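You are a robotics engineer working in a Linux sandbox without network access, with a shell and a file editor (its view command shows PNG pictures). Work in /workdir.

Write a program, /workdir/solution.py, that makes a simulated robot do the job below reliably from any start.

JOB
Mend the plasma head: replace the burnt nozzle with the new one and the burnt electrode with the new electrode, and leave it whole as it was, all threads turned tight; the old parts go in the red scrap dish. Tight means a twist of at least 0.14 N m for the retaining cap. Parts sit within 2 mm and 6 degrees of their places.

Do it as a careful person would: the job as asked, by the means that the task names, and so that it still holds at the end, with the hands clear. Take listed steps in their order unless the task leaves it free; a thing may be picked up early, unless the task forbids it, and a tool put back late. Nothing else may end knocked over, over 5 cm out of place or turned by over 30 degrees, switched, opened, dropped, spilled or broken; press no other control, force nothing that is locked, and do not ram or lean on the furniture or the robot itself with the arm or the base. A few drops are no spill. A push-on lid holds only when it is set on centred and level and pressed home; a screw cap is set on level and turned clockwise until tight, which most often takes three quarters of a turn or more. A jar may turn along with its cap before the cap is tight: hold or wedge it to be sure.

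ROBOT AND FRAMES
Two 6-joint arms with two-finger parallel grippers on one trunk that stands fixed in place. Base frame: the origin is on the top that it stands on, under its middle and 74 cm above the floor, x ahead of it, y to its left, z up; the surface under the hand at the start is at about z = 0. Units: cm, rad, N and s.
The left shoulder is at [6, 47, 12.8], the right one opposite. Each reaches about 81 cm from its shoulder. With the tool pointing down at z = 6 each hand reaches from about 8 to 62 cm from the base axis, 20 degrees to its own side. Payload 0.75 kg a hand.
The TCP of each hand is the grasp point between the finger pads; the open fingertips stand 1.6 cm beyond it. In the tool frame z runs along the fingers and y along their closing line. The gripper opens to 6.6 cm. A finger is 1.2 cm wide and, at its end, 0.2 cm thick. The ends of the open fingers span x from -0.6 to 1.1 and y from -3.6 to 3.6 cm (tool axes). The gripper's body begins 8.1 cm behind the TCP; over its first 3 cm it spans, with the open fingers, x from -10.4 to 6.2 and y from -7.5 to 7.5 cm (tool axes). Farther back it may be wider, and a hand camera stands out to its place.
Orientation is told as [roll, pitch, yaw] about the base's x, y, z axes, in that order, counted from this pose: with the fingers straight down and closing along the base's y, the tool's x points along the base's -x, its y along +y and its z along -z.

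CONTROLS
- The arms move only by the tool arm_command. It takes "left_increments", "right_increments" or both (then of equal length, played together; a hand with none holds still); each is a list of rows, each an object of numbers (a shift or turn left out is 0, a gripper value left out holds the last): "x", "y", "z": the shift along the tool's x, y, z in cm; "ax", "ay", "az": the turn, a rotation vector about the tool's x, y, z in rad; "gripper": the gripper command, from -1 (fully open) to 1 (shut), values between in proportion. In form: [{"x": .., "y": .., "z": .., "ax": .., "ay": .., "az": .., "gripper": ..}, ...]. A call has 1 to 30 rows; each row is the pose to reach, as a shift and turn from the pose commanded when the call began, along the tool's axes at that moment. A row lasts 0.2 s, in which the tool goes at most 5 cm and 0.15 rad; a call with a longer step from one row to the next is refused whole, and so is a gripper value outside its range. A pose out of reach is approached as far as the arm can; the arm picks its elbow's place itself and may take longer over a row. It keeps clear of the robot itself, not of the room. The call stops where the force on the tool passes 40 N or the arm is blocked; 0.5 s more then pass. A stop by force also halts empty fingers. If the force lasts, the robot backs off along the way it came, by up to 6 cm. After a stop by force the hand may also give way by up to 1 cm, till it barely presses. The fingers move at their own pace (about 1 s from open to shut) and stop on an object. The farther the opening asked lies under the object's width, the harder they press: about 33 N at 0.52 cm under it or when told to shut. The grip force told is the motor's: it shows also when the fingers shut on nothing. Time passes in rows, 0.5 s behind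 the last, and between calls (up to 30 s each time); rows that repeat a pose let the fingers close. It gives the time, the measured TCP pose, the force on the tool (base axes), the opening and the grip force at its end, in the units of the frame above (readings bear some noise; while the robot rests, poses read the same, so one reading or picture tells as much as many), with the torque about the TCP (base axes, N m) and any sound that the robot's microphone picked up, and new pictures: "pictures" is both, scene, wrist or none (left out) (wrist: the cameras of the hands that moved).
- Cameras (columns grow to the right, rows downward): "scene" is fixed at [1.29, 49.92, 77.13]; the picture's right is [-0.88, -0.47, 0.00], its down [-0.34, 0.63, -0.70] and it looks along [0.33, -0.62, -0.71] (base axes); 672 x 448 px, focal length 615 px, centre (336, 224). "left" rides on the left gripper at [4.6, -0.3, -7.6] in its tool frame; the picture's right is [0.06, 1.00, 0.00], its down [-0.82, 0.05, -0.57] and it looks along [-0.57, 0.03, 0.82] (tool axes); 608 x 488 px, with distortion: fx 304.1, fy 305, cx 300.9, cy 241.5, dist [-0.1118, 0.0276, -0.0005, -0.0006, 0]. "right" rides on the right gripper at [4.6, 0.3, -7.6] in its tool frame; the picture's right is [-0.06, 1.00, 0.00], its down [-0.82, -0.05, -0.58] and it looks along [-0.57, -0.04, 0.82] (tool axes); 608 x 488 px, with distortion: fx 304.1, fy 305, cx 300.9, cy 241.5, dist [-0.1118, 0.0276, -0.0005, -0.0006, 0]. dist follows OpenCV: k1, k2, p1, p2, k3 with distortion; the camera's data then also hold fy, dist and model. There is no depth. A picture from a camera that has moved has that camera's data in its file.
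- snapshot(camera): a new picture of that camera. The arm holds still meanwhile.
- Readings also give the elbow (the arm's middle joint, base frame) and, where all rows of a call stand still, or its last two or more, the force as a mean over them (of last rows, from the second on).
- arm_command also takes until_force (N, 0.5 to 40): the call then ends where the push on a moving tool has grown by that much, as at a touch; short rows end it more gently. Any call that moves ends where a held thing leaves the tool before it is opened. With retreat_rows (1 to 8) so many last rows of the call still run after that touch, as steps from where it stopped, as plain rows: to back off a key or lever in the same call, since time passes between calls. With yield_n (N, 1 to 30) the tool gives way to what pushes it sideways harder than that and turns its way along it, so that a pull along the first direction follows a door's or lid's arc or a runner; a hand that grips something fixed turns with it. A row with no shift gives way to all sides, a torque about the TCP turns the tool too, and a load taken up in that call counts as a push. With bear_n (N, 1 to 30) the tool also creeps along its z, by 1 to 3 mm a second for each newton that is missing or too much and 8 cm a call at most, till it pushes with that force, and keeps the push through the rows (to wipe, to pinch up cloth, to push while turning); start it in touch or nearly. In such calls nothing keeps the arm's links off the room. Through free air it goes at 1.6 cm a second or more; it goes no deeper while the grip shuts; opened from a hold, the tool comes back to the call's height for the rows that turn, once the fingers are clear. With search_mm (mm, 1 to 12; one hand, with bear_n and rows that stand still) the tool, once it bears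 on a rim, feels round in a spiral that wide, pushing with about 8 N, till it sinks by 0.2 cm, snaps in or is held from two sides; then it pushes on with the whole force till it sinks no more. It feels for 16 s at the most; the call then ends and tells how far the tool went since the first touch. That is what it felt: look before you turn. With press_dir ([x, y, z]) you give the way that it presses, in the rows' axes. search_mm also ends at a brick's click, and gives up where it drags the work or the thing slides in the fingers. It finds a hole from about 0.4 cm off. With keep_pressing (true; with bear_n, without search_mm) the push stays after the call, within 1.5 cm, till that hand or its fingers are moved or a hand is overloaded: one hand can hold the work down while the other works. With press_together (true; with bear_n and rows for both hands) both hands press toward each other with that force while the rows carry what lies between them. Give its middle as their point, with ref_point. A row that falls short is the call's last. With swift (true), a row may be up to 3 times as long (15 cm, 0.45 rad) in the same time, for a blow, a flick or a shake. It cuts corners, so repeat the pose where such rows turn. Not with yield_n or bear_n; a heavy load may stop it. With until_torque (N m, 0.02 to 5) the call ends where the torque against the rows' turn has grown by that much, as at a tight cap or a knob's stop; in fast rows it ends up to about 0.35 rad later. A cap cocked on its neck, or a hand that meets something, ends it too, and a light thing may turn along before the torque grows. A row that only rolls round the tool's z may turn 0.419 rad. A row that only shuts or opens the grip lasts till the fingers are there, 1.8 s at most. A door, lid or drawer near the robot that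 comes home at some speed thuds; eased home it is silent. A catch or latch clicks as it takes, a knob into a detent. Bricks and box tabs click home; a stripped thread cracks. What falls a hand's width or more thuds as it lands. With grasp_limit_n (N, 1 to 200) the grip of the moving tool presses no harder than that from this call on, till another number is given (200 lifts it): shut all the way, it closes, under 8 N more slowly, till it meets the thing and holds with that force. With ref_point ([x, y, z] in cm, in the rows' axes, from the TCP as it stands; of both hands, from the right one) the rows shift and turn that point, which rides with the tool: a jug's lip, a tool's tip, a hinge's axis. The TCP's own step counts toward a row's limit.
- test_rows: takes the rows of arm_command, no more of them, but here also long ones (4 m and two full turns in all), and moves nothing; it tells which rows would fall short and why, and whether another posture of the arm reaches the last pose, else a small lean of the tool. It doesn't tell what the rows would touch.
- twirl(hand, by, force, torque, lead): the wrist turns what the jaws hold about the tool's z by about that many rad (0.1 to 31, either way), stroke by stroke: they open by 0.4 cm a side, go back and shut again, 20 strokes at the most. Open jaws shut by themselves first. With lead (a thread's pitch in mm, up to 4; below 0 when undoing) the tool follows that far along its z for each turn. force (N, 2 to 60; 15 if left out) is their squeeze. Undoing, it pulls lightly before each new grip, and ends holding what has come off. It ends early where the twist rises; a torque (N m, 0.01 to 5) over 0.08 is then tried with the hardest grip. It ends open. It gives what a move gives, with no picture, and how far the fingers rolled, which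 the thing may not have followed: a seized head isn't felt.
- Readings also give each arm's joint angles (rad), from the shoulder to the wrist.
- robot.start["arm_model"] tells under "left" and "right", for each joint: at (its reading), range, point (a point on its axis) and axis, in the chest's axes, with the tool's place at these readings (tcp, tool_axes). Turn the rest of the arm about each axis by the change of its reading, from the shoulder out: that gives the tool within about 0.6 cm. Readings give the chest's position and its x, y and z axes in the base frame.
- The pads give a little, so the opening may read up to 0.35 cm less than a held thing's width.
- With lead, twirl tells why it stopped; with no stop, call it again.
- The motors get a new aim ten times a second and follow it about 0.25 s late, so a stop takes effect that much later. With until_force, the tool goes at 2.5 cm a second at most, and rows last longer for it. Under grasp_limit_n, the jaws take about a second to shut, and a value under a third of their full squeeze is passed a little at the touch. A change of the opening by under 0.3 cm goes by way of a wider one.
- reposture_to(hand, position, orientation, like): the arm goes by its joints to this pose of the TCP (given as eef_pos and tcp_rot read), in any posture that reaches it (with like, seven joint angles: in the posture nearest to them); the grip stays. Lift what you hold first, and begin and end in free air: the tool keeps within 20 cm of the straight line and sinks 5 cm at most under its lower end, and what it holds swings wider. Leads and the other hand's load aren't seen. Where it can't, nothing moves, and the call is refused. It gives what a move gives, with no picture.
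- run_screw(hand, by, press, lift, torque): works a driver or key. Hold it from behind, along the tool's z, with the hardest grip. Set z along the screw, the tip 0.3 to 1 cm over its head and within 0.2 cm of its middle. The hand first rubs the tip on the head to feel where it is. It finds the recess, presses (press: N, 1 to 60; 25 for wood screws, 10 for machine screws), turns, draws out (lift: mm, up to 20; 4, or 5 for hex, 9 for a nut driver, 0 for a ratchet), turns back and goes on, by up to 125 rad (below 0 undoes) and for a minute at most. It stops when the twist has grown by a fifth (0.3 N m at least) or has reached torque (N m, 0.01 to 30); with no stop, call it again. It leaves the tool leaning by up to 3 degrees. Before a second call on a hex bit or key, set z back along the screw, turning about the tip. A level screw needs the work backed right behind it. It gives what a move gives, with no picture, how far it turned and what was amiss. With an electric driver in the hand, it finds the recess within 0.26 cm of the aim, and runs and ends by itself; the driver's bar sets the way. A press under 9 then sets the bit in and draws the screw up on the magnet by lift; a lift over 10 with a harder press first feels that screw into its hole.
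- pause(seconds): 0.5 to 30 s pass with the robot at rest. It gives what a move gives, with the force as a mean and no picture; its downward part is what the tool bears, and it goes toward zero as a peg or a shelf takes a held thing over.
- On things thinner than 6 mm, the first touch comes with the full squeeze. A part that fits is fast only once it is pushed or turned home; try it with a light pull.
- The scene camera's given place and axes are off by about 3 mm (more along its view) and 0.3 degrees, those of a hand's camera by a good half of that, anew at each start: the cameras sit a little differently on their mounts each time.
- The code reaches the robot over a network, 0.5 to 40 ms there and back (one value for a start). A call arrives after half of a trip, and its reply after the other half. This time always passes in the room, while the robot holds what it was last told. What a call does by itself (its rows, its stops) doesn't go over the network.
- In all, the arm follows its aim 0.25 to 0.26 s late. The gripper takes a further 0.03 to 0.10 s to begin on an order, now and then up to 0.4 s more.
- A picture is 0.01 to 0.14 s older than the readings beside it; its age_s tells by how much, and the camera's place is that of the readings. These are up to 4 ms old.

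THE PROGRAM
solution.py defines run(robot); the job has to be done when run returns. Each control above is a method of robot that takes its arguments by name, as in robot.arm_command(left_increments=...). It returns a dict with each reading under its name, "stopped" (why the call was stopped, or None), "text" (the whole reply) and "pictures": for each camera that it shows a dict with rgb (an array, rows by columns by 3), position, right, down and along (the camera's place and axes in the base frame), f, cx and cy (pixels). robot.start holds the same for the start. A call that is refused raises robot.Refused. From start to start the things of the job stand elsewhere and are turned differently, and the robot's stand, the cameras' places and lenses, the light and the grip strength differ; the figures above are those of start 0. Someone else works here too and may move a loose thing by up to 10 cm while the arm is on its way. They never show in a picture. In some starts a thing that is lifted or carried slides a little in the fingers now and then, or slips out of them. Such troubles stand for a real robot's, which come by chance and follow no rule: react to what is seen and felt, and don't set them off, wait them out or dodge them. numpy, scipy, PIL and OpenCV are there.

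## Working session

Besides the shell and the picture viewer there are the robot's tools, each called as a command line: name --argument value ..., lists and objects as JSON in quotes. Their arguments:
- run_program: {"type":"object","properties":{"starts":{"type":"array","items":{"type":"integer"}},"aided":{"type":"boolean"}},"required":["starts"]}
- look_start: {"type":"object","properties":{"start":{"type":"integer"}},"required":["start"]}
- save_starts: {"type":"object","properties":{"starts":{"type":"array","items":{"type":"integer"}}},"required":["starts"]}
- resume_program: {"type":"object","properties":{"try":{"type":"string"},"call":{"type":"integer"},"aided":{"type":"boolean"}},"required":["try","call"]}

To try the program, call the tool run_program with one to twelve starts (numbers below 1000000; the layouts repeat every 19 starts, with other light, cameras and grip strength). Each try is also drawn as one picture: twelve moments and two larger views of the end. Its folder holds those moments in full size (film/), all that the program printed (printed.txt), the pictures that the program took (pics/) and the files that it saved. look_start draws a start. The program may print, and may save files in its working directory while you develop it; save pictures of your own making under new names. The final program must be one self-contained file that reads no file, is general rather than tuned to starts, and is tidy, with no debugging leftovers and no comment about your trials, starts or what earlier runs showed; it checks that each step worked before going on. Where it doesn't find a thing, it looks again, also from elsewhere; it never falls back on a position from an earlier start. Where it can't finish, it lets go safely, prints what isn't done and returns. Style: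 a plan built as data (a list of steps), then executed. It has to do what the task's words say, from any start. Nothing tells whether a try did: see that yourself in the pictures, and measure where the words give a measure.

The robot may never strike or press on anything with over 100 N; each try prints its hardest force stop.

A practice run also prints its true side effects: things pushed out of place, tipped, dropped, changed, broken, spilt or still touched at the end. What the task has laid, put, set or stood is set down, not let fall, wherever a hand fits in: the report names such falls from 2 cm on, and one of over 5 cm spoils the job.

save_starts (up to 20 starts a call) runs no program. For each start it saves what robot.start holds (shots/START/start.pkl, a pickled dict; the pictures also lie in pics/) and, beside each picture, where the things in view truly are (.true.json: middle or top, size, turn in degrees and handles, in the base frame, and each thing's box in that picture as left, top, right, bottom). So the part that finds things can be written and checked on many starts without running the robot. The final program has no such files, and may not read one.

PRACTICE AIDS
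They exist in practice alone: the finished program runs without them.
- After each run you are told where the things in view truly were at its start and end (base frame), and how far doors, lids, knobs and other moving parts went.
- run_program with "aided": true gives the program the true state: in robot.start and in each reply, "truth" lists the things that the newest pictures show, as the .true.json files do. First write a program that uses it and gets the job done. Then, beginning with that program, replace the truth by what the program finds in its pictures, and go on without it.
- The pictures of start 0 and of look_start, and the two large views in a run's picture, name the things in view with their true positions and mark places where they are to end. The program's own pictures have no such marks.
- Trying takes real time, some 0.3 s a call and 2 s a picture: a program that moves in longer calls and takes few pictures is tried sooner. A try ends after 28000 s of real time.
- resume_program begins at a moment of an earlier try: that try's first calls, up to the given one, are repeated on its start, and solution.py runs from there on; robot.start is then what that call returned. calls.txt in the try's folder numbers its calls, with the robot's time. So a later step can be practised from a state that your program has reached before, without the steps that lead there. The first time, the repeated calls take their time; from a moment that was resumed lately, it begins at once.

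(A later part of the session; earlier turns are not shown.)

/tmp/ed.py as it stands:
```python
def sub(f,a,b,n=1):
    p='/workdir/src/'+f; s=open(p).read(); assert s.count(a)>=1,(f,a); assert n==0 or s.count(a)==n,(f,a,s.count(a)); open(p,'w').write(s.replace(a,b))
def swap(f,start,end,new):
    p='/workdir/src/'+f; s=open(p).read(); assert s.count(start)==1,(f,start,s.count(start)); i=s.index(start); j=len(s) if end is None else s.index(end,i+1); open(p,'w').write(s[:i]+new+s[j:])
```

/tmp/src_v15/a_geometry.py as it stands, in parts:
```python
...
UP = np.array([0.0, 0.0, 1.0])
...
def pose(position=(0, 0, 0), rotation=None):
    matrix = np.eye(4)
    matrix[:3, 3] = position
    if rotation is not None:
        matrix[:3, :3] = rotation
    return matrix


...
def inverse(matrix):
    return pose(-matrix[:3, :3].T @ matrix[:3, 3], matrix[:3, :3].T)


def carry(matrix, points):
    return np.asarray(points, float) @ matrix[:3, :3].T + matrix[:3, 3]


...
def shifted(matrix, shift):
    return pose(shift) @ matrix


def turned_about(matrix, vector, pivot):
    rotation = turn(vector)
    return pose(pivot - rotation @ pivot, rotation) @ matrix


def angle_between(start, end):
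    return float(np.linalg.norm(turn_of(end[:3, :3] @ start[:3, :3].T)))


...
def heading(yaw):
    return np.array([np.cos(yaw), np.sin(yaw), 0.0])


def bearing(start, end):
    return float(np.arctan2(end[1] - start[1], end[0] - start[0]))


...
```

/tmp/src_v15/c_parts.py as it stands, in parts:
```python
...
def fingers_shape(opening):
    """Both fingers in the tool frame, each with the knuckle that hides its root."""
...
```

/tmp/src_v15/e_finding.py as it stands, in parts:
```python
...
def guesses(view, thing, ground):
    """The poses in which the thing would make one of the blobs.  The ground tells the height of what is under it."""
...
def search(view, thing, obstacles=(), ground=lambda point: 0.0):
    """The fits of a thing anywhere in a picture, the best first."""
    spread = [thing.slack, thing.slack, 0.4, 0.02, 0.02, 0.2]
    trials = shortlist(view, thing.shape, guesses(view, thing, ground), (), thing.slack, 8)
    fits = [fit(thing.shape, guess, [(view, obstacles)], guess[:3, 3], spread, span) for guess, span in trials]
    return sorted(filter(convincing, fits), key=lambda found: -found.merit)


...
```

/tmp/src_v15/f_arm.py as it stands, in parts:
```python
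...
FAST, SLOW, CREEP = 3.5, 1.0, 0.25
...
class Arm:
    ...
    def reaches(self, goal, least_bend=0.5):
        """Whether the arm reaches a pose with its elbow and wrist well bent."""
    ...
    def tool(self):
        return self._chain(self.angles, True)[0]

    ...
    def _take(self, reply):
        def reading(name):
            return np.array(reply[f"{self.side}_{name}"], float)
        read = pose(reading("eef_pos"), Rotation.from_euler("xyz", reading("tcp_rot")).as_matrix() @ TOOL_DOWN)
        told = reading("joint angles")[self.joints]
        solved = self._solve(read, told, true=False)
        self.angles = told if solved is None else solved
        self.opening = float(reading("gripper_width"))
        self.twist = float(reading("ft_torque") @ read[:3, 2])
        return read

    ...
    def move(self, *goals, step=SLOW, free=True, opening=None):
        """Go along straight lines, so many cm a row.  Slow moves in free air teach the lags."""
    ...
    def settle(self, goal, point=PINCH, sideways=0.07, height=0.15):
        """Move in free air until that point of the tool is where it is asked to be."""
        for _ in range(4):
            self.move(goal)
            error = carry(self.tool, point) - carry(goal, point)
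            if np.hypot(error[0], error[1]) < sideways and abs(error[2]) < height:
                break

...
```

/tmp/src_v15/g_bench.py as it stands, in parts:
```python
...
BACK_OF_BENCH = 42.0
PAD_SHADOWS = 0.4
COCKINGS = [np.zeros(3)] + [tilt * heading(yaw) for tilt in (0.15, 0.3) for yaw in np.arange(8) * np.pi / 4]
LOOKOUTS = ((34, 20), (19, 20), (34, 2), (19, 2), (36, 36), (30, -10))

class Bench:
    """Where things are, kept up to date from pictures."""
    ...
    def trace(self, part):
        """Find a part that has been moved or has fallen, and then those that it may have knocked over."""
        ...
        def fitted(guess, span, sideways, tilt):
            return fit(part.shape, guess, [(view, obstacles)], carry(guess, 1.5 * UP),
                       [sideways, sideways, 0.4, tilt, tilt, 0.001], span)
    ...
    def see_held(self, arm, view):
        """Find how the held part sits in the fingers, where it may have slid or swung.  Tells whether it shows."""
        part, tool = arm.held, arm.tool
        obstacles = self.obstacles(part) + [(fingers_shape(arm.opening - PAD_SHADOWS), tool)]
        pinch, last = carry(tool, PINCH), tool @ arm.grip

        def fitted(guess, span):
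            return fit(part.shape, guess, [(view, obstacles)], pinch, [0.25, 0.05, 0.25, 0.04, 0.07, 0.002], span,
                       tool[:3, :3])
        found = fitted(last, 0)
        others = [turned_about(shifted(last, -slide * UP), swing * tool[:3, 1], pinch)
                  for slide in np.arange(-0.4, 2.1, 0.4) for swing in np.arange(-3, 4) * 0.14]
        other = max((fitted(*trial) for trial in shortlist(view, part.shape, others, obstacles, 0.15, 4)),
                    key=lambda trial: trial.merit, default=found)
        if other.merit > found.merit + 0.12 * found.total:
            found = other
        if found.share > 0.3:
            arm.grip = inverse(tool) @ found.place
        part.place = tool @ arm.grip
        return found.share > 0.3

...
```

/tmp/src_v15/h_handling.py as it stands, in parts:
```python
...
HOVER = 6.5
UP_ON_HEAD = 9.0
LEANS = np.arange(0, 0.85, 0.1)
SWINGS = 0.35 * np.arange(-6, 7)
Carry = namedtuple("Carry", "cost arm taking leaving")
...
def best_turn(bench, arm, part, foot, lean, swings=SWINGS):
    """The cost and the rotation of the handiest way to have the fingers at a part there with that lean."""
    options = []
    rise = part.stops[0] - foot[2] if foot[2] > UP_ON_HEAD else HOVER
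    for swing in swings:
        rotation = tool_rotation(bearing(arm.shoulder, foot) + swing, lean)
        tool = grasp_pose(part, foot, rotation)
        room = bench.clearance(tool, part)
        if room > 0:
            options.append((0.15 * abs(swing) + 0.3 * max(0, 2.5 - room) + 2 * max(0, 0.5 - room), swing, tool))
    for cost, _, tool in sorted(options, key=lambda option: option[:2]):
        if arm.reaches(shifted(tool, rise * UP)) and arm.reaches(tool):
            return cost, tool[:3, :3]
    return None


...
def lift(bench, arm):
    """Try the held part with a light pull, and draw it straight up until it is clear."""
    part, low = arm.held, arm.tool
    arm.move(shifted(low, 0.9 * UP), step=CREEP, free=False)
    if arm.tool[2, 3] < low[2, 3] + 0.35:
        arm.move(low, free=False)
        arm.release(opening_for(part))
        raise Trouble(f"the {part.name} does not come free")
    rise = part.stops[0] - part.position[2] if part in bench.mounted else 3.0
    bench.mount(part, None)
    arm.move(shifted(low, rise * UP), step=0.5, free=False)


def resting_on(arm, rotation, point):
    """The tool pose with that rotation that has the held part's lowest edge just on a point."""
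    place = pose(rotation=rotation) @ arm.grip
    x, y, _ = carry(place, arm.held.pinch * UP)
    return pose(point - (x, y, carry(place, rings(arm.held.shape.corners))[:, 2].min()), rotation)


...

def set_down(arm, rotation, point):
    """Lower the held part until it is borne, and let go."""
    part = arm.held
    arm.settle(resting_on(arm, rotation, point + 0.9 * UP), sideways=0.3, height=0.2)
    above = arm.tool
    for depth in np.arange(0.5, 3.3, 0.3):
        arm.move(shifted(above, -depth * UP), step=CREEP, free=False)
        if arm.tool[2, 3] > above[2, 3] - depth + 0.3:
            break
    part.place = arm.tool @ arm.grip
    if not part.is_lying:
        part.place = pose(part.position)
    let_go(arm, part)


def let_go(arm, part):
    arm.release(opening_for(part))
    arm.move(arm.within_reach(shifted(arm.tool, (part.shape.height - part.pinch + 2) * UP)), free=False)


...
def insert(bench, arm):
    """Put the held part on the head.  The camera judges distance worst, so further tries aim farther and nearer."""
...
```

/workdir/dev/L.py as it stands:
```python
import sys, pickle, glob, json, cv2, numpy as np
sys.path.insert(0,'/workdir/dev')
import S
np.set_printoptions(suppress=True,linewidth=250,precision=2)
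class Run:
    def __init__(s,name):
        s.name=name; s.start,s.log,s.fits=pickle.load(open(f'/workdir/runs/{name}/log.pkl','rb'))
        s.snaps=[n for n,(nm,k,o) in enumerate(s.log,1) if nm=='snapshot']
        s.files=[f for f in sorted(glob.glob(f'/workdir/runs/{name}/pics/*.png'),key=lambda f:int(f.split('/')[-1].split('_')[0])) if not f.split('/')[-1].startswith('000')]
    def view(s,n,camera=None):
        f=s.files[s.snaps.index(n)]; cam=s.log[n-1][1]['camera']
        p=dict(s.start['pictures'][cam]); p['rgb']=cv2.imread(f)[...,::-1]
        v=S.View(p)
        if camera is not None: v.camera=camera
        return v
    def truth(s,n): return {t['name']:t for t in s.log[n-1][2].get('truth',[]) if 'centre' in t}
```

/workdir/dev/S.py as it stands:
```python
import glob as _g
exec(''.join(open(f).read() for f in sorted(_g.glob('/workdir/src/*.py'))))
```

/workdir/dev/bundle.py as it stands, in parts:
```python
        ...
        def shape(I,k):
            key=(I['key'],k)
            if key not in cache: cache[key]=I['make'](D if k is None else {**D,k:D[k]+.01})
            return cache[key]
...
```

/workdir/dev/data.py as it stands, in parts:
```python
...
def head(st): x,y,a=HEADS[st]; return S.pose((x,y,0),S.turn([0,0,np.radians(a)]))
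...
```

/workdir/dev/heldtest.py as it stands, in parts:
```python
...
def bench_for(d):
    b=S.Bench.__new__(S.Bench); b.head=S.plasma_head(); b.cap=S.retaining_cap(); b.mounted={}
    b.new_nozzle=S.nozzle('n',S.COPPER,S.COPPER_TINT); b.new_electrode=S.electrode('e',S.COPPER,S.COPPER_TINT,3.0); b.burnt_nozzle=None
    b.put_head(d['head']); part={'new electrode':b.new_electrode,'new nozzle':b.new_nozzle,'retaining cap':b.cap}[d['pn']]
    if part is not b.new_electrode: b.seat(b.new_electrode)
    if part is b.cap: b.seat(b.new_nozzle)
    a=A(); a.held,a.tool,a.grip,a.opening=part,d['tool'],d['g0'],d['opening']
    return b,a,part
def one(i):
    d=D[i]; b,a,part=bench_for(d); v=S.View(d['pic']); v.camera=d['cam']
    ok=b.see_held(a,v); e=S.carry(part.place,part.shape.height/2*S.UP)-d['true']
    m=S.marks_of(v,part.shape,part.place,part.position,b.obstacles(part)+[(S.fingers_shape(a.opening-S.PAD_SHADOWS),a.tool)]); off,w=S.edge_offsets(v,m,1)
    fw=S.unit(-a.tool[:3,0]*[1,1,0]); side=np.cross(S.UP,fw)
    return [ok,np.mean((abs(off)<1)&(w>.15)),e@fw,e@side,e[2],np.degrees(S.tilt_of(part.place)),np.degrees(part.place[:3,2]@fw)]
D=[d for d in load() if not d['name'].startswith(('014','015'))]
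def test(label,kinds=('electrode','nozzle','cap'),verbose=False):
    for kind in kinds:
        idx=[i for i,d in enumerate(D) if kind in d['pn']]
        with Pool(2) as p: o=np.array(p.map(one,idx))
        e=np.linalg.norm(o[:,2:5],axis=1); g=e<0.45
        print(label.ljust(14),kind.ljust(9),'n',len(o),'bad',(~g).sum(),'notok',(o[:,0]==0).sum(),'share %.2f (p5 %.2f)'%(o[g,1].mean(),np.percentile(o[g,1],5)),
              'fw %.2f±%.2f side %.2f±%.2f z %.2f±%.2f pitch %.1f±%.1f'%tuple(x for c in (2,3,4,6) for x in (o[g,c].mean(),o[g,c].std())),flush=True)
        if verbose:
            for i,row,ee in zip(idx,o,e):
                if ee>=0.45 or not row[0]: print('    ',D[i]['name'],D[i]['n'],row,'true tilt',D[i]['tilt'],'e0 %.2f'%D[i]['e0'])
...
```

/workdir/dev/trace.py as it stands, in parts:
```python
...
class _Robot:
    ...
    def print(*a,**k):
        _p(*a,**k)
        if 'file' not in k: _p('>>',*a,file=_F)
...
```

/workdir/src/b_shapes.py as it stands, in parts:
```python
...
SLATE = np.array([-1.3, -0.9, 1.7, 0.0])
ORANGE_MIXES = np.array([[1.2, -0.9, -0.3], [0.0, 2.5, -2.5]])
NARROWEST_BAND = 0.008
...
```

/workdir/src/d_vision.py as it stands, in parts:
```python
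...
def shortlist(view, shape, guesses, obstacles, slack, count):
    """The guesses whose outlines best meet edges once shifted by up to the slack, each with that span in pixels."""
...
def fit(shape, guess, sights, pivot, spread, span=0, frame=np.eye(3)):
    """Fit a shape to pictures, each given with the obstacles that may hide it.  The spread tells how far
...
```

View /workdir/view/out.png

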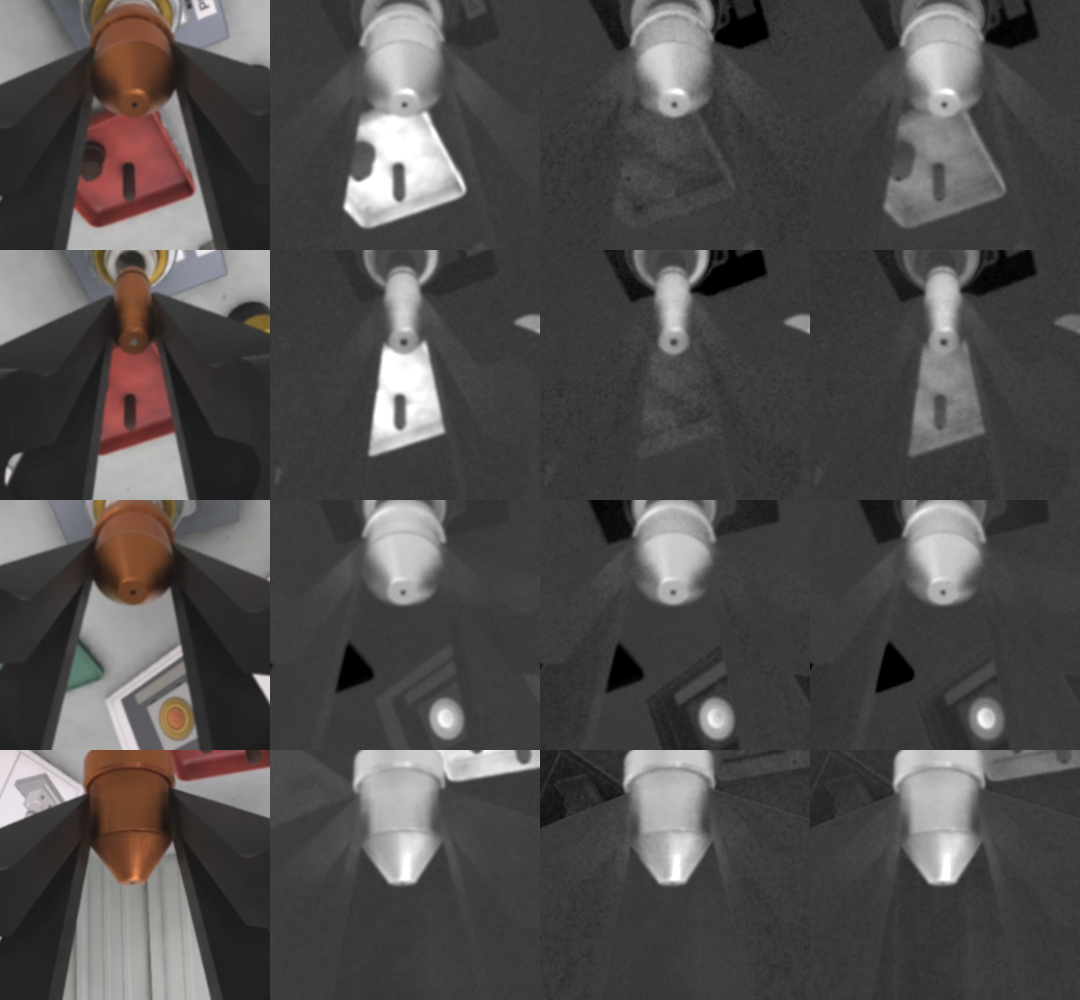

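```bash
cd /workdir && cat > /tmp/t.py <<'E'
import sys; sys.path.insert(0,'/workdir/dev')
from heldtest import *
test('min2.5',('electrode','nozzle'),True)
S.ORANGE_MIXES=np.array([[1.2,-0.9,-0.3],[0.2,2.1,-2.3]]); test('min b',('electrode','nozzle'),True)
S.ORANGE_MIXES=np.array([[1.4,-1.4,0],[0.2,2.1,-2.3]]); test('min c',('electrode','nozzle'),True)
E
time python3 /tmp/t.py
```

```text
min2.5         electrode n 90 bad 2 notok 0 share 0.90 (p5 0.84) fw 0.05±0.09 side 0.01±0.05 z -0.05±0.17 pitch 0.2±1.1
     016_start15 168 [  1.     0.75   0.2    0.02  -1.8   10.32 -10.27] true tilt 0 e0 0.15
     016_start15 171 [ 1.    0.75 -0.21  0.03 -1.42  0.92 -0.54] true tilt 9 e0 1.45
min2.5         nozzle    n 71 bad 5 notok 1 share 0.77 (p5 0.59) fw 0.02±0.05 side -0.00±0.05 z -0.00±0.10 pitch 0.1±0.9
     016_start15 299 [ 1.    0.32 -1.    0.09 -1.65 24.95 24.17] true tilt 13 e0 1.05
     016_start15 301 [ 1.    0.45 -0.67  0.11 -1.36  9.78  9.73] true tilt 10 e0 1.06
     016_start15 303 [ 1.    0.42 -0.94  0.15 -1.94 15.11 14.93] true tilt 2 e0 1.77
     016_start15 305 [ 1.    0.41 -1.14  0.04 -2.43 17.74 17.44] true tilt 12 e0 2.06
     016_start15 310 [ 0.    0.01 -0.22  0.03 -2.73  0.39  0.26] true tilt 29 e0 2.74
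min b          electrode n 90 bad 3 notok 0 share 0.91 (p5 0.84) fw 0.04±0.09 side 0.01±0.05 z -0.04±0.16 pitch 0.2±0.9
     016_start15 136 [ 1.    0.76  0.09  0.08 -1.32  8.47 -8.41] true tilt 0 e0 0.31
     016_start15 168 [ 1.    0.74  0.13  0.03 -1.42  9.27 -9.23] true tilt 0 e0 0.15
     016_start15 171 [ 1.    0.76 -0.2   0.03 -1.4   0.8  -0.42] true tilt 9 e0 1.45
min b          nozzle    n 71 bad 5 notok 1 share 0.78 (p5 0.61) fw 0.02±0.05 side 0.00±0.05 z -0.00±0.10 pitch 0.0±0.9
     016_start15 299 [ 1.    0.32 -1.01  0.09 -1.6  24.79 24.02] true tilt 13 e0 1.05
     016_start15 301 [ 1.    0.45 -0.68  0.11 -1.37  9.7   9.65] true tilt 10 e0 1.06
     016_start15 303 [ 1.    0.41 -0.94  0.15 -1.93 15.03 14.86] true tilt 2 e0 1.77
     016_start15 305 [ 1.    0.39 -1.15  0.04 -2.43 17.82 17.51] true tilt 12 e0 2.06
     016_start15 310 [ 0.    0.01 -0.22  0.03 -2.73  0.39  0.26] true tilt 29 e0 2.74
min c          electrode n 90 bad 3 notok 0 share 0.91 (p5 0.85) fw 0.04±0.09 side 0.00±0.05 z -0.04±0.16 pitch 0.3±0.9
     016_start15 136 [ 1.    0.76  0.09  0.07 -1.32  8.32 -8.23] true tilt 0 e0 0.31
     016_start15 168 [  1.     0.75   0.2    0.02  -1.82  10.5  -10.45] true tilt 0 e0 0.15
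     016_start15 171 [ 1.    0.77 -0.2   0.03 -1.4   0.82 -0.35] true tilt 9 e0 1.45
min c          nozzle    n 71 bad 5 notok 1 share 0.79 (p5 0.63) fw 0.02±0.05 side 0.00±0.06 z -0.01±0.11 pitch 0.1±1.0
     016_start15 299 [  1.     0.33   0.04   0.07  -0.98  23.86 -23.17] true tilt 13 e0 1.05
     016_start15 301 [ 1.    0.44 -0.68  0.1  -1.31  9.7   9.65] true tilt 10 e0 1.06
     016_start15 303 [ 1.    0.41 -0.94  0.15 -1.91 15.36 15.17] true tilt 2 e0 1.77
     016_start15 305 [ 1.    0.37 -1.15  0.05 -2.42 17.86 17.56] true tilt 12 e0 2.06
     016_start15 310 [ 0.    0.01 -0.22  0.03 -2.73  0.39  0.26] true tilt 29 e0 2.74
real	3m29.124s
user	6m36.843s
sys	0m3.216s
```

```bash
cd /workdir && python3 - <<'E'
import sys; sys.path.insert(0,'/tmp')
from ed import *
sub('b_shapes.py','[[1.2, -0.9, -0.3], [0.0, 2.5, -2.5]]','[[1.4, -1.4, 0.0], [0.2, 2.1, -2.3]]')
sub('g_bench.py','''        others = [turned_about(shifted(last, -slide * UP), swing * tool[:3, 1], pinch)
                  for slide in np.arange(-0.4, 2.1, 0.4) for swing in np.arange(-3, 4) * 0.14]
        other = max((fitted(*trial) for trial in shortlist(view, part.shape, others, obstacles, 0.15, 4)),
                    key=lambda trial: trial.merit, default=found)
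        if other.merit > found.merit + 0.12 * found.total:
            found = other
''','''        pinched = carry(inverse(last), pinch)[2]
        others = [turned_about(last @ pose((pinched - height) * UP), swing * tool[:3, 1], pinch)
                  for height in np.arange(part.pinch - 0.8, part.shape.height, 0.4) for swing in np.arange(-4, 5) * 0.14]
        trials = (fitted(*trial) for trial in shortlist(view, part.shape, others, obstacles, 0.15, 5))
        other = max(filter(convincing, trials), key=lambda trial: trial.share, default=found)
        if other.share > found.share + 0.07:
            found = other
''')
E
python3 - <<'E'
s=open('/workdir/dev/heldtest.py').read()
s=s.replace("def one(i):\n    d=D[i]; b,a,part=bench_for(d);","PERTURB=[0]\ndef one(i):\n    d=D[i]; b,a,part=bench_for(d)\n    if PERTURB[0]:\n        g=np.random.default_rng(i); a.grip=S.inverse(a.tool)@S.turned_about(S.shifted(a.tool@a.grip,g.uniform(0,1.2)*S.UP),g.uniform(-.4,.4)*a.tool[:3,1],S.carry(a.tool,S.PINCH))\n   ")
s=s.replace("e=np.linalg.norm(o[:,2:5],axis=1); g=e<0.45","e=np.linalg.norm(o[:,2:5],axis=1)+np.maximum(abs(o[:,5]-[D[i]['tilt'] for i in idx])-4,0); g=e<0.45")
open('/workdir/dev/heldtest.py','w').write(s)
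E
cat > /tmp/t.py <<'E'
import sys; sys.path.insert(0,'/workdir/dev')
from heldtest import *
test('share',('electrode','nozzle'),True)
PERTURB[0]=1; test('perturbed',('electrode','nozzle','cap'),True)
E
time python3 /tmp/t.py
```

```text
share          electrode n 90 bad 1 notok 0 share 0.91 (p5 0.85) fw 0.04±0.09 side 0.01±0.05 z -0.03±0.16 pitch 0.2±1.0
     016_start15 171 [ 1.    0.77 -0.2   0.03 -1.4   0.82 -0.35] true tilt 9 e0 1.45
share          nozzle    n 71 bad 2 notok 2 share 0.79 (p5 0.62) fw 0.02±0.05 side 0.00±0.05 z 0.00±0.11 pitch -0.7±3.9
     016_start15 301 [ 0.    0.13 -0.31  0.11 -1.    0.49 -0.48] true tilt 10 e0 1.06
     016_start15 303 [ 0.    0.07 -0.47  0.14 -1.7   0.06  0.05] true tilt 2 e0 1.77
perturbed      electrode n 90 bad 11 notok 0 share 0.92 (p5 0.86) fw 0.06±0.08 side 0.01±0.05 z -0.03±0.15 pitch -0.1±2.0
     013_start14 143 [ 1.    0.82  0.19  0.01 -0.59  5.66  5.65] true tilt 2 e0 0.49
     013_start18 147 [ 1.    0.88  0.08  0.08  0.22  8.35 -8.32] true tilt 3 e0 0.46
     016_start15 171 [ 1.    0.8  -0.08  0.04  0.51  3.94  3.9 ] true tilt 9 e0 1.45
     016_start21 149 [ 1.    0.97 -0.03 -0.01  0.44  4.83 -4.8 ] true tilt 0 e0 1.51
     016_start21 158 [ 1.    0.93 -0.14 -0.02  0.55  6.04 -6.02] true tilt 0 e0 0.09
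     016_start25 140 [ 1.    0.93 -0.03  0.01  0.23  4.87 -4.84] true tilt 0 e0 0.22
     016_start25 148 [ 1.    0.86 -0.1   0.03  0.3   5.72 -5.69] true tilt 0 e0 0.11
     016_start25 152 [ 1.    0.83 -0.07  0.01  0.39  6.53 -6.52] true tilt 0 e0 0.12
     016_start26 169 [ 1.    0.86 -0.05 -0.01  0.22  5.76 -5.75] true tilt 0 e0 0.09
     016_start27 137 [ 1.    0.85 -0.1   0.03  0.45  5.62 -5.59] true tilt 1 e0 0.25
     016_start27 147 [ 1.    0.87  0.   -0.02  0.34  5.47 -5.46] true tilt 0 e0 0.09
perturbed      nozzle    n 71 bad 2 notok 1 share 0.79 (p5 0.60) fw 0.03±0.06 side 0.00±0.06 z -0.02±0.10 pitch -0.0±2.8
     016_start15 303 [ 1.    0.33 -0.95  0.13 -1.41 17.11 16.86] true tilt 2 e0 1.77
     016_start15 310 [ 0.    0.03 -0.76 -0.01 -1.41 20.28 19.85] true tilt 29 e0 2.74
perturbed      cap       n 22 bad 0 notok 0 share 0.67 (p5 0.61) fw -0.01±0.04 side -0.02±0.06 z 0.01±0.05 pitch 0.0±0.3
real	3m21.465s
user	6m22.384s
sys	0m2.633s
```

```bash
cd /workdir && python3 - <<'E'
import sys; sys.path.insert(0,'/tmp')
from ed import *
sub('g_bench.py','''        pinched = carry(inverse(last), pinch)[2]
        others = [turned_about(last @ pose((pinched - height) * UP), swing * tool[:3, 1], pinch)
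                  for height in np.arange(part.pinch - 0.8, part.shape.height, 0.4) for swing in np.arange(-4, 5) * 0.14]
''','''        others = [turned_about(pose(pinch - height * last[:3, 2], last[:3, :3]), swing * tool[:3, 1], pinch)
                  for height in np.arange(part.pinch - 0.8, part.shape.height, 0.4) for swing in SLIP_SWINGS]
''')
sub('g_bench.py','PAD_SHADOWS = 0.4\n','PAD_SHADOWS = 0.4\nSLIP_SWINGS = 0.14 * np.arange(-4, 5)\n')
E
cat > /tmp/sd.py <<'E'
import re,glob
for f in sorted(glob.glob('/workdir/runs/016_*/trace.txt')):
    L=open(f).read().split('\n'); out=[];cur=None
    for l in L:
        m=re.search(r'(move<settle<set_down|move<set_down)\S* \[(.*?)\] F \[(.*?)\].* w (\S+)',l)
        if m:
            z=float(m[2].split()[2]); F=float(m[3].split(',')[2])
            if 'settle' in m[1]: cur=[(z,F)]; w=m[4]
            else: cur.append((z,F))
        elif cur and 'release' in l:
            print(f.split('/')[-2][9:].ljust(3),w.ljust(5),'dz',' '.join('%5.2f'%(z-cur[0][0]) for z,F in cur[1:]).ljust(42),'F',' '.join('%3.0f'%F for z,F in cur)); cur=None
E
python3 /tmp/sd.py
```

```text
10  4.78  dz -0.69 -0.83 -0.84 -0.84                    F   2   4   5  11  14
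10  2.45  dz -0.48 -0.79 -0.84 -0.90                    F   4   3   5  12  13
10  1.16  dz -0.56 -0.70 -0.69                          F   4   4   9  14
13  4.79  dz -0.61 -0.87 -0.89 -0.91                    F   3   3   8  12  15
13  2.39  dz -0.43 -0.51 -0.69                          F   3  11  15  16
13  1.22  dz -0.49 -0.85 -0.91 -1.12 -1.45 -1.70 -2.02 -2.32 -2.58 F   5   4   6  12  13  13  12  13  12  14
15  4.82  dz -0.54 -0.82 -0.89 -0.98                    F   3   4   7  14  15
15  2.39  dz -0.54 -0.80 -0.85 -0.88                    F   3   3   3  11  14
15  1.19  dz -0.52 -0.80 -0.95 -1.08                    F   4   3   8   9  12
15  1.18  dz -0.58 -1.00 -1.04 -1.55 -1.59 -1.93 -2.28 -2.78 -2.86 -3.10 F   3   4  -1   0   4  -0   4   4   2   2  10
15  1.19  dz -0.60 -0.73 -1.17 -1.51 -1.60 -2.14 -2.15 -2.44 -2.67 -2.97 F   4   3  -1   3   4   0   4  -1  11  10  11
15  1.18  dz -0.60 -0.87 -1.24 -1.49 -1.75 -2.06 -2.39 -2.44 -2.52 F   4   3   4   3   4   5   4   5  10  11
15  1.22  dz -0.64 -0.77 -0.87 -0.98                    F   3   4   3   9  13
15  2.41  dz -0.57 -0.89 -1.16 -1.49 -1.68 -2.08 -2.37 -2.52 -2.98 -3.26 F   4   4   4   4   4   4   4   3   0   3  -0
21  4.76  dz -0.52 -0.80 -0.85 -0.94                    F   3   3   9  17  22
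21  2.48  dz -0.50 -0.80 -0.97 -1.12 -1.51 -1.55        F   4   4   4  12  12  12  24
21  1.2   dz -0.48 -0.70 -0.81 -0.97                    F   5   5   5  12  15
22  4.84  dz -0.69 -0.74 -0.77                          F  -6   3  -1  16
22  2.42  dz -0.57 -0.75 -0.82 -0.93                    F   4   3   9  12  13
22  1.17  dz -0.58 -0.60 -0.70                          F   4   6  13  14
23  4.78  dz -0.49 -0.84 -0.84 -0.92                    F   2   3   8  17  19
23  2.42  dz -0.52 -0.76 -0.83 -0.88                    F   4   3   7   9  14
23  1.21  dz -0.50 -0.83 -0.85 -1.01                    F   5   4   8  11  12
24  4.79  dz -0.74 -0.84 -0.90 -0.91                    F   3   3  -0  14  16
24  2.46  dz -0.51 -0.88 -0.92 -1.06                    F   4   5   5   9  12
24  1.18  dz -0.50 -0.73 -0.76                          F   4   5   9  11
25  4.76  dz -0.59 -0.77 -0.82 -0.82                    F  -7   3   9  18  19
25  2.46  dz -0.71 -0.71 -0.95 -1.11 -1.12              F   3   8   1   9  12  20
25  1.22  dz -0.56 -0.76 -0.79                          F   4   4  10  12
26  4.82  dz -0.69 -0.89 -0.91 -0.95                    F  -7   2   7  12  13
26  2.45  dz -0.60 -0.82 -0.90 -1.09                    F   4   3   8  10  11
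26  1.2   dz -0.66 -0.67 -0.93 -1.27 -1.61 -1.92 -2.17 -2.47 -2.84 -3.06 F   4   7   4  13  10  12  13  13  13  13  13
26  2.36  dz -0.61 -0.86 -0.87 -0.95                    F   4   4   4   5  13
27  4.84  dz -0.51 -0.49                                F   4   8   9
27  2.4   dz -0.52 -0.78 -0.79                          F   4   4   5  10
27  1.15  dz -0.38 -0.73 -0.74                          F   4   6   5  11
28  4.77  dz -0.54 -0.83 -1.05 -1.08                    F   3   4   3  11  16
28  2.47  dz -0.59 -0.89 -0.88 -1.03                    F   3   3   2   8  12
28  1.17  dz -0.50 -0.72 -0.75                          F   4   4   8  12
4   4.82  dz -0.53 -0.75 -0.79                          F   4   2   2   8
4   2.43  dz -0.59 -0.85 -0.87 -1.02                    F   3   4   5  10  13
4   1.2   dz -0.49 -0.70 -0.81 -1.02                    F   4   4   4  13  14
```

```bash
cd /workdir && python3 - <<'E'
import sys; sys.path.insert(0,'/tmp')
from ed import *
sub('f_arm.py','''        self.twist = float(reading("ft_torque") @ read[:3, 2])
''','''        self.upthrust = float(reading("wrist_force")[2])
''')
swap('h_handling.py','def set_down(','def let_go(','''def set_down(arm, rotation, point):
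    """Lower the held part until it is borne, which shows as the hand staying behind or being pushed up; let go."""
    part = arm.held
    arm.settle(resting_on(arm, rotation, point + 0.9 * UP), sideways=0.3, height=0.2)
    above, friction = arm.tool, None
    for depth in np.arange(0.5, 3.3, 0.3):
        arm.move(shifted(above, -depth * UP), step=CREEP, free=False)
        friction = friction or max(arm.upthrust, LEAST_FRICTION)
        if arm.tool[2, 3] > above[2, 3] - depth + 0.3 or arm.upthrust > friction + 5:
            break
    part.place = resting_on(arm, rotation, point) @ arm.grip
    if not part.is_lying:
        part.place = pose(part.position)
    let_go(arm, part)


''')
sub('h_handling.py','UP_ON_HEAD = 9.0\n','UP_ON_HEAD = 9.0\nLEAST_FRICTION = 4.0\n')
sub('h_handling.py','shifted(low, 0.9 * UP)','shifted(low, 1.2 * UP)')
sub('h_handling.py','''        if arm.reaches(shifted(tool, rise * UP)) and arm.reaches(tool):
            return cost, tool[:3, :3]
''','''        high = shifted(tool, rise * UP)
        if arm.reaches(high) and arm.reaches(tool):
            return cost + (0 if arm.reaches(high, least_bend=0.8) else 0.25), tool[:3, :3]
''')
E
grep -n "twist" src/*.py dev/*.py | head; grep -n "\.twist" src/*.py; sed -n 1,42p runs/016_start24/trace.txt | cut -c1-170
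```

```text
src/i_turning.py:53:    def meets_twist(self, reach, step, twist):
src/i_turning.py:54:        """Make one stroke clockwise.  Tells whether the cap held against that twist."""
src/i_turning.py:57:        stopped = self.swing_to(-reach, step, until_torque=twist)
src/i_turning.py:63:            if self.meets_twist(self.reach, 0.18, TIGHTENING_TWIST) and self.meets_twist(0.4, 0.06, PROVING_TWIST):
      fit calibrate_camera<__init__ 0.86/161 at [32.94 12.05 26.01] tilt 179.3 moved [-0.33 -0.26  0.16]
      fit calibrate_camera<__init__ 0.86/163 at [ 30.88 -16.76  25.83] tilt 179.3 moved [-0.2   0.16 -0.12]
== find the head, the dish and the new parts
  2 t4 l n14 move<travel<go_home<make_way [32.24 44.79 26.04] F [6.6, -1.9, 1.8] Tz 0.03 w 6.57
  4 t8 r n13 move<travel<go_home<make_way [ 31.8  -45.01  25.91] F [4.4, 2.0, -0.2] Tz -0.03 w 6.61
  5 snapshot left ph[35.6,-0.6,5.6]/0 ne[20.1,-10.4,2.3]/0 nn[29.6,-22.8,2.5]/0 rc[35.6,-0.6,12.3]/0 bn[35.6,-0.6,13.9]/0
      fit calibrate_camera<survey 0.89/167 at [32.24 44.79 26.04] tilt 179.9 moved [-0.    0.01  0.  ]
  6 snapshot right 
      fit calibrate_camera<survey 0.88/167 at [ 31.8  -45.01  25.91] tilt 179.9 moved [-0.   -0.01  0.  ]
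  7 snapshot scene 
      spot new nozzle none TRUE ([29.6, -22.8, 2.5], 0, -17.0) 0.0s
  8 t14 l n11 move<travel<stand_off<_look_round [31.01 22.78 22.96] F [-6.3, 8.4, -5.7] Tz -0.04 w 6.57
  9 snapshot left 
      spot new nozzle none TRUE ([29.6, -22.8, 2.5], 0, -17.0) 0.0s
 10 t17 l n11 move<travel<go_home<make_way [32.05 44.99 25.99] F [1.7, -1.2, -4.5] Tz 0.0 w 6.57
 11 t20 r n11 move<travel<stand_off<_look_round [ 31.06 -22.82  23.03] F [-6.3, -6.3, -3.8] Tz -0.04 w 6.61
 12 snapshot right 
 13 t23 r n11 move<travel<go_home<make_way [ 32.06 -44.97  26.01] F [2.0, 0.0, -2.8] Tz -0.02 w 6.61
 14 t26 l n12 move<travel<stand_off<_look_round [17.4  23.42 22.95] F [-2.1, 7.1, -3.9] Tz -0.05 w 6.57
 15 snapshot left 
 16 t29 l n12 move<travel<go_home<make_way [32.02 45.   25.87] F [-6.7, -0.1, -5.8] Tz 0.01 w 6.57
 17 t32 r n12 move<travel<stand_off<_look_round [ 17.38 -23.65  23.02] F [-1.9, -5.8, -2.9] Tz 0.0 w 6.61
 18 snapshot right 
== unscrew the cap
 19 t35 r n12 move<travel<go_home<make_way [ 32.09 -45.04  26.01] F [-6.3, 0.5, -4.1] Tz -0.03 w 6.61
 20 t39 l n16 move<travel<stand_off<look_at_head [33.81  3.62 22.97] F [-7.5, 14.2, -7.8] Tz 0.03 w 6.57
 21 snapshot left 
      fit see_head<look_at_head 0.41/258 at [36.12 -0.39 -0.32] tilt 0.7 moved [ 0.63 -0.54 -0.3 ]
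      fit see_head<look_at_head 0.39/77 at [37.12  0.1  -0.41] tilt 3.6 moved [0.04 0.01 0.04]
>> Trying to unscrew the cap: the plasma head is not where it was.
 22 t50 l n16 move<travel<go_home<make_way [32.04 44.91 26.16] F [0.2, -0.9, -5.9] Tz 0.02 w 6.57
 23 snapshot scene 
== unscrew the cap
 24 t56 l n16 move<travel<stand_off<look_at_head [33.55  3.79 22.96] F [-5.8, 9.2, -3.8] Tz 0.0 w 6.57
 25 snapshot left 
      fit see_head<look_at_head 0.82/524 at [37.15  0.04 -0.46] tilt 3.9 moved [ 0.04 -1.03 -0.51]
      fit see_head<look_at_head 0.81/222 at [37.15  0.03 -0.5 ] tilt 3.8 moved [ 0.02 -0.01 -0.04]
 26 t58 l n4 move<travel<approach<__init__ [35.85 -0.73 18.98] F [-3.3, 5.6, -0.6] Tz 0.02 w 6.57
 27 snapshot left 
      fit see_head<sight 0.70/363 at [35.97 -0.76  0.21] tilt 0.2 moved [-0.05 -0.04  0.21]
      fit see_head<sight 0.77/120 at [35.97 -0.77  0.18] tilt 0.1 moved [ 0.    0.05 -0.02]
      fit fitted<see_mounted 0.71/200 at [35.94 -0.76 10.12] tilt 0.4 moved [ 0.   -0.01  0.02]
```

```bash
cd /workdir && cat > /tmp/t.py <<'E'
import sys; sys.path.insert(0,'/workdir/dev')
from L import *
r=Run('016_start24')
class R: start=r.start
b=S.Bench(R)
print(r.truth(7)['plasma head'])
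for n in (7,23):
    v=r.view(n)
    for f in S.search(v,b.head): print(n,f.count,f.total,'%.2f'%f.share,f.place[:3,3],np.degrees(S.bearing((0,0),f.place[:2,0])).round(1))
f=[f for f in r.fits if f[0]==21][0]; v=r.view(21,f[4]); print('21',np.degrees(S.bearing((0,0),f[3][:2,0])))
g=list(S.guesses(v,b.head,lambda p:0)); print(len(g),[x[:3,3] for x in g[::24]])
for f in S.search(v,b.head): print(21,f.count,f.total,'%.2f'%f.share,f.place[:3,3],np.degrees(S.bearing((0,0),f.place[:2,0])).round(1))
for guess,span in S.shortlist(v,b.head.shape,g,(),2,8):
    f=S.fit(b.head.shape,guess,[(v,())],guess[:3,3],[2,2,.4,.02,.02,.2],span); print('  ',np.degrees(S.bearing((0,0),guess[:2,0])).round(),f.count,f.total,f.place[:3,3],np.degrees(S.bearing((0,0),f.place[:2,0])).round(1))
E
python3 /tmp/t.py; python3 dev/fits.py 016_start24 out 7 21 25
```

```text
{'name': 'plasma head', 'centre': [35.6, -0.6, 5.6], 'size': [14.0, 12.0, 11.2], 'yaw': -62.0, 'tilt': 0, 'foot_top_z': [0.0, 11.2]}
7 502 555 0.90 [35.91  0.27 -0.33] -62.3
7 501 555 0.90 [35.91  0.27 -0.33] -62.3
7 501 555 0.90 [35.91  0.27 -0.32] -62.4
7 431 486 0.89 [35.61  0.08 -0.28] 117.9
7 427 486 0.88 [35.59  0.06 -0.27] 118.1
7 372 556 0.67 [35.45 -0.19 -0.06] 15.7
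7 352 520 0.68 [35.46 -0.19 -0.06] -165.2
7 351 520 0.68 [35.4  -0.21 -0.03] -166.6
23 503 555 0.91 [35.93  0.29 -0.35] -62.3
23 502 555 0.90 [35.93  0.29 -0.35] -62.3
23 500 555 0.90 [35.92  0.28 -0.35] -62.4
23 429 486 0.88 [35.61  0.08 -0.29] 118.0
23 422 486 0.87 [35.59  0.07 -0.28] 118.1
23 379 556 0.68 [35.46 -0.17 -0.06] 15.6
23 359 521 0.69 [35.47 -0.16 -0.07] -165.0
23 354 520 0.68 [35.42 -0.19 -0.05] -166.2
21 -64.85720877243992
48 [array([35.75,  0.71,  0.  ]), array([45.97, -6.19,  0.  ])]
21 374 563 0.66 [37.09  0.05 -0.44] 15.8
21 374 567 0.66 [37.1   0.06 -0.44] 3.8
21 376 581 0.65 [37.11  0.07 -0.44] 35.4
21 369 566 0.65 [37.09  0.06 -0.44] -12.7
21 369 570 0.65 [37.1   0.06 -0.44] 62.2
21 369 575 0.64 [37.11  0.06 -0.44] 76.6
21 371 581 0.64 [37.1   0.06 -0.44] 41.7
21 367 583 0.63 [37.09  0.06 -0.44] 92.5
   15.0 374 563 [37.09  0.05 -0.44] 15.8
   30.0 376 581 [37.11  0.07 -0.44] 35.4
   -15.0 369 566 [37.09  0.06 -0.44] -12.7
   0.0 374 567 [37.1   0.06 -0.44] 3.8
   75.0 369 575 [37.11  0.06 -0.44] 76.6
   45.0 371 581 [37.1   0.06 -0.44] 41.7
   90.0 367 583 [37.09  0.06 -0.44] 92.5
   60.0 369 570 [37.1   0.06 -0.44] 62.2
```

View /workdir/view/out.png

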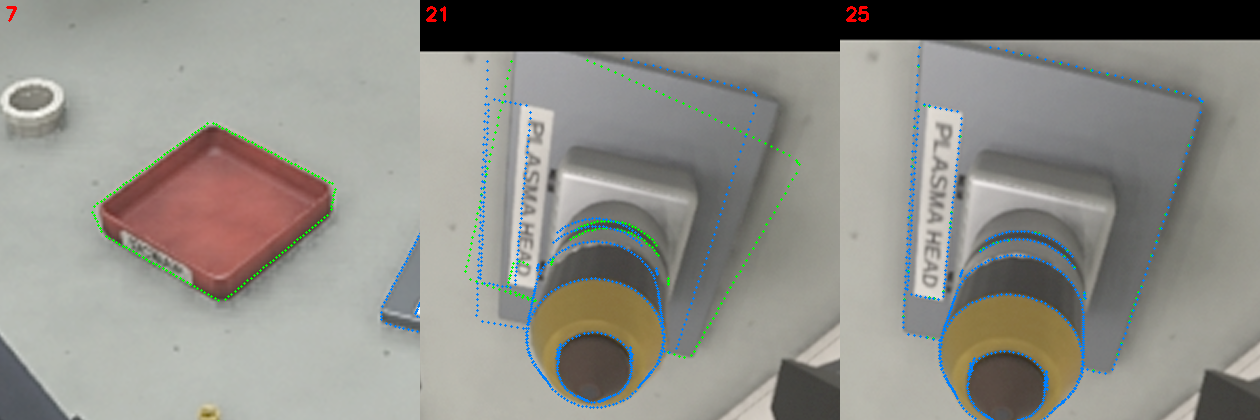

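```bash
cd /workdir && cat > /tmp/t.py <<'E'
import sys,os; os.environ['OMP_NUM_THREADS']='1'; os.environ['OPENBLAS_NUM_THREADS']='1'; sys.path.insert(0,'/workdir/dev')
from L import *
from multiprocessing import Pool
cv2.setNumThreads(1)
D=[]
for name in sorted(os.path.basename(p) for p in glob.glob('/workdir/runs/01[236]_*')):
    r=Run(name)
    fs=[f for f in r.fits if f[1]=='see_head<look_at_head']
    if not fs: continue
    n=fs[0][0]; f=[f for f in fs if f[0]==n][-1]
    if name=='016_start24': n=25; f=[f for f in fs if f[0]==n][-1]
    side=r.log[n-1][1]['camera']; o=[l[2] for l in r.log[:n] if side+'_eef_pos' in l[2]][-1]
    tool=S.pose(o[side+'_eef_pos'],S.Rotation.from_euler('xyz',o[side+'_tcp_rot']).as_matrix()@S.TOOL_DOWN)
    D.append((name,r.view(n,f[4]),f[3],tool))
class R: start=r.start
b=S.Bench(R); shape=b.head.shape
def one(k):
    name,v,true,tool=D[k//4]; g=np.random.default_rng(k); ob=[(S.fingers_shape(6.6),tool)]; centre=tool[:3,3]
    a=g.uniform(0,7); t=g.uniform(0.03,0.11)
    guess=S.shifted(S.turned_about(true,t*S.heading(a)+g.normal(0,.05)*S.UP,centre),g.normal(0,.5,3))
    spread=[1]*3+[0.07]*3
    f0=S.fit(shape,guess,[(v,ob)],centre,spread,span=50)
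    def ok(f): return np.linalg.norm(f.place[:3,3]-true[:3,3])<0.3 and S.angle_between(f.place,true)<0.04
    out=[ok(f0),f0.share]
    f1=f2=f0
    if f0.share<0.7:
        top=S.carry(f0.place,12*S.UP)
        ob2=ob+[(p.shape,f0.place@o) for p,o in b.mounted.items()]
        p=S.fit(S.HEAD,f0.place,[(v,ob2)],top,[0.1]*3+[0.1]*3,span=30)
        f1=max([f0,S.fit(shape,p.place,[(v,ob)],centre,spread,span=12)],key=lambda f:f.merit)
        gs=[S.turned_about(f0.place,t*S.heading(y),top) for t in (0.06,0.12) for y in np.arange(8)*np.pi/4]
        f2=max([f0]+[S.fit(shape,gg,[(v,ob)],centre,spread,span) for gg,span in S.shortlist(v,shape,gs,ob,1.0,3)],key=lambda f:f.merit)
    return out+[ok(f1),ok(f2)]
with Pool(2) as p: o=np.array(p.map(one,range(4*len(D))),float)
print(len(o),o.mean(0)); print('right shares',np.percentile(o[o[:,0]>0,1],[0,5,50])); print(o[o[:,0]==0])
E
time python3 /tmp/t.py
```

```text
48 [0.98 0.86 1.   1.  ]
right shares [0.75 0.76 0.88]
[[0.   0.61 1.   1.  ]]
real	0m10.645s
user	0m16.891s
sys	0m0.624s
```

```bash
cd /workdir && sed -i 's/k\/\/4/k\/\/30/; s/range(4\*len(D))/range(30*len(D))/; s/g.normal(0,.5,3)/g.normal(0,.8,3)/' /tmp/t.py && time python3 /tmp/t.py
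```

```text
360 [0.95 0.85 1.   1.  ]
right shares [0.41 0.76 0.88]
[[0.   0.6  1.   1.  ]
 [0.   0.6  1.   1.  ]
 [0.   0.32 1.   1.  ]
 [0.   0.69 1.   1.  ]
 [0.   0.33 1.   1.  ]
 [0.   0.45 1.   1.  ]
 [0.   0.51 1.   1.  ]
 [0.   0.48 1.   1.  ]
 [0.   0.46 1.   1.  ]
 [0.   0.52 1.   1.  ]
 [0.   0.4  1.   1.  ]
 [0.   0.52 1.   1.  ]
 [0.   0.65 1.   1.  ]
 [0.   0.45 1.   1.  ]
 [0.   0.4  1.   1.  ]
 [0.   0.56 1.   1.  ]
 [0.   0.67 1.   1.  ]
 [0.   0.67 1.   1.  ]
 [0.   0.73 0.   0.  ]]
real	1m16.255s
user	2m25.555s
sys	0m1.890s
```

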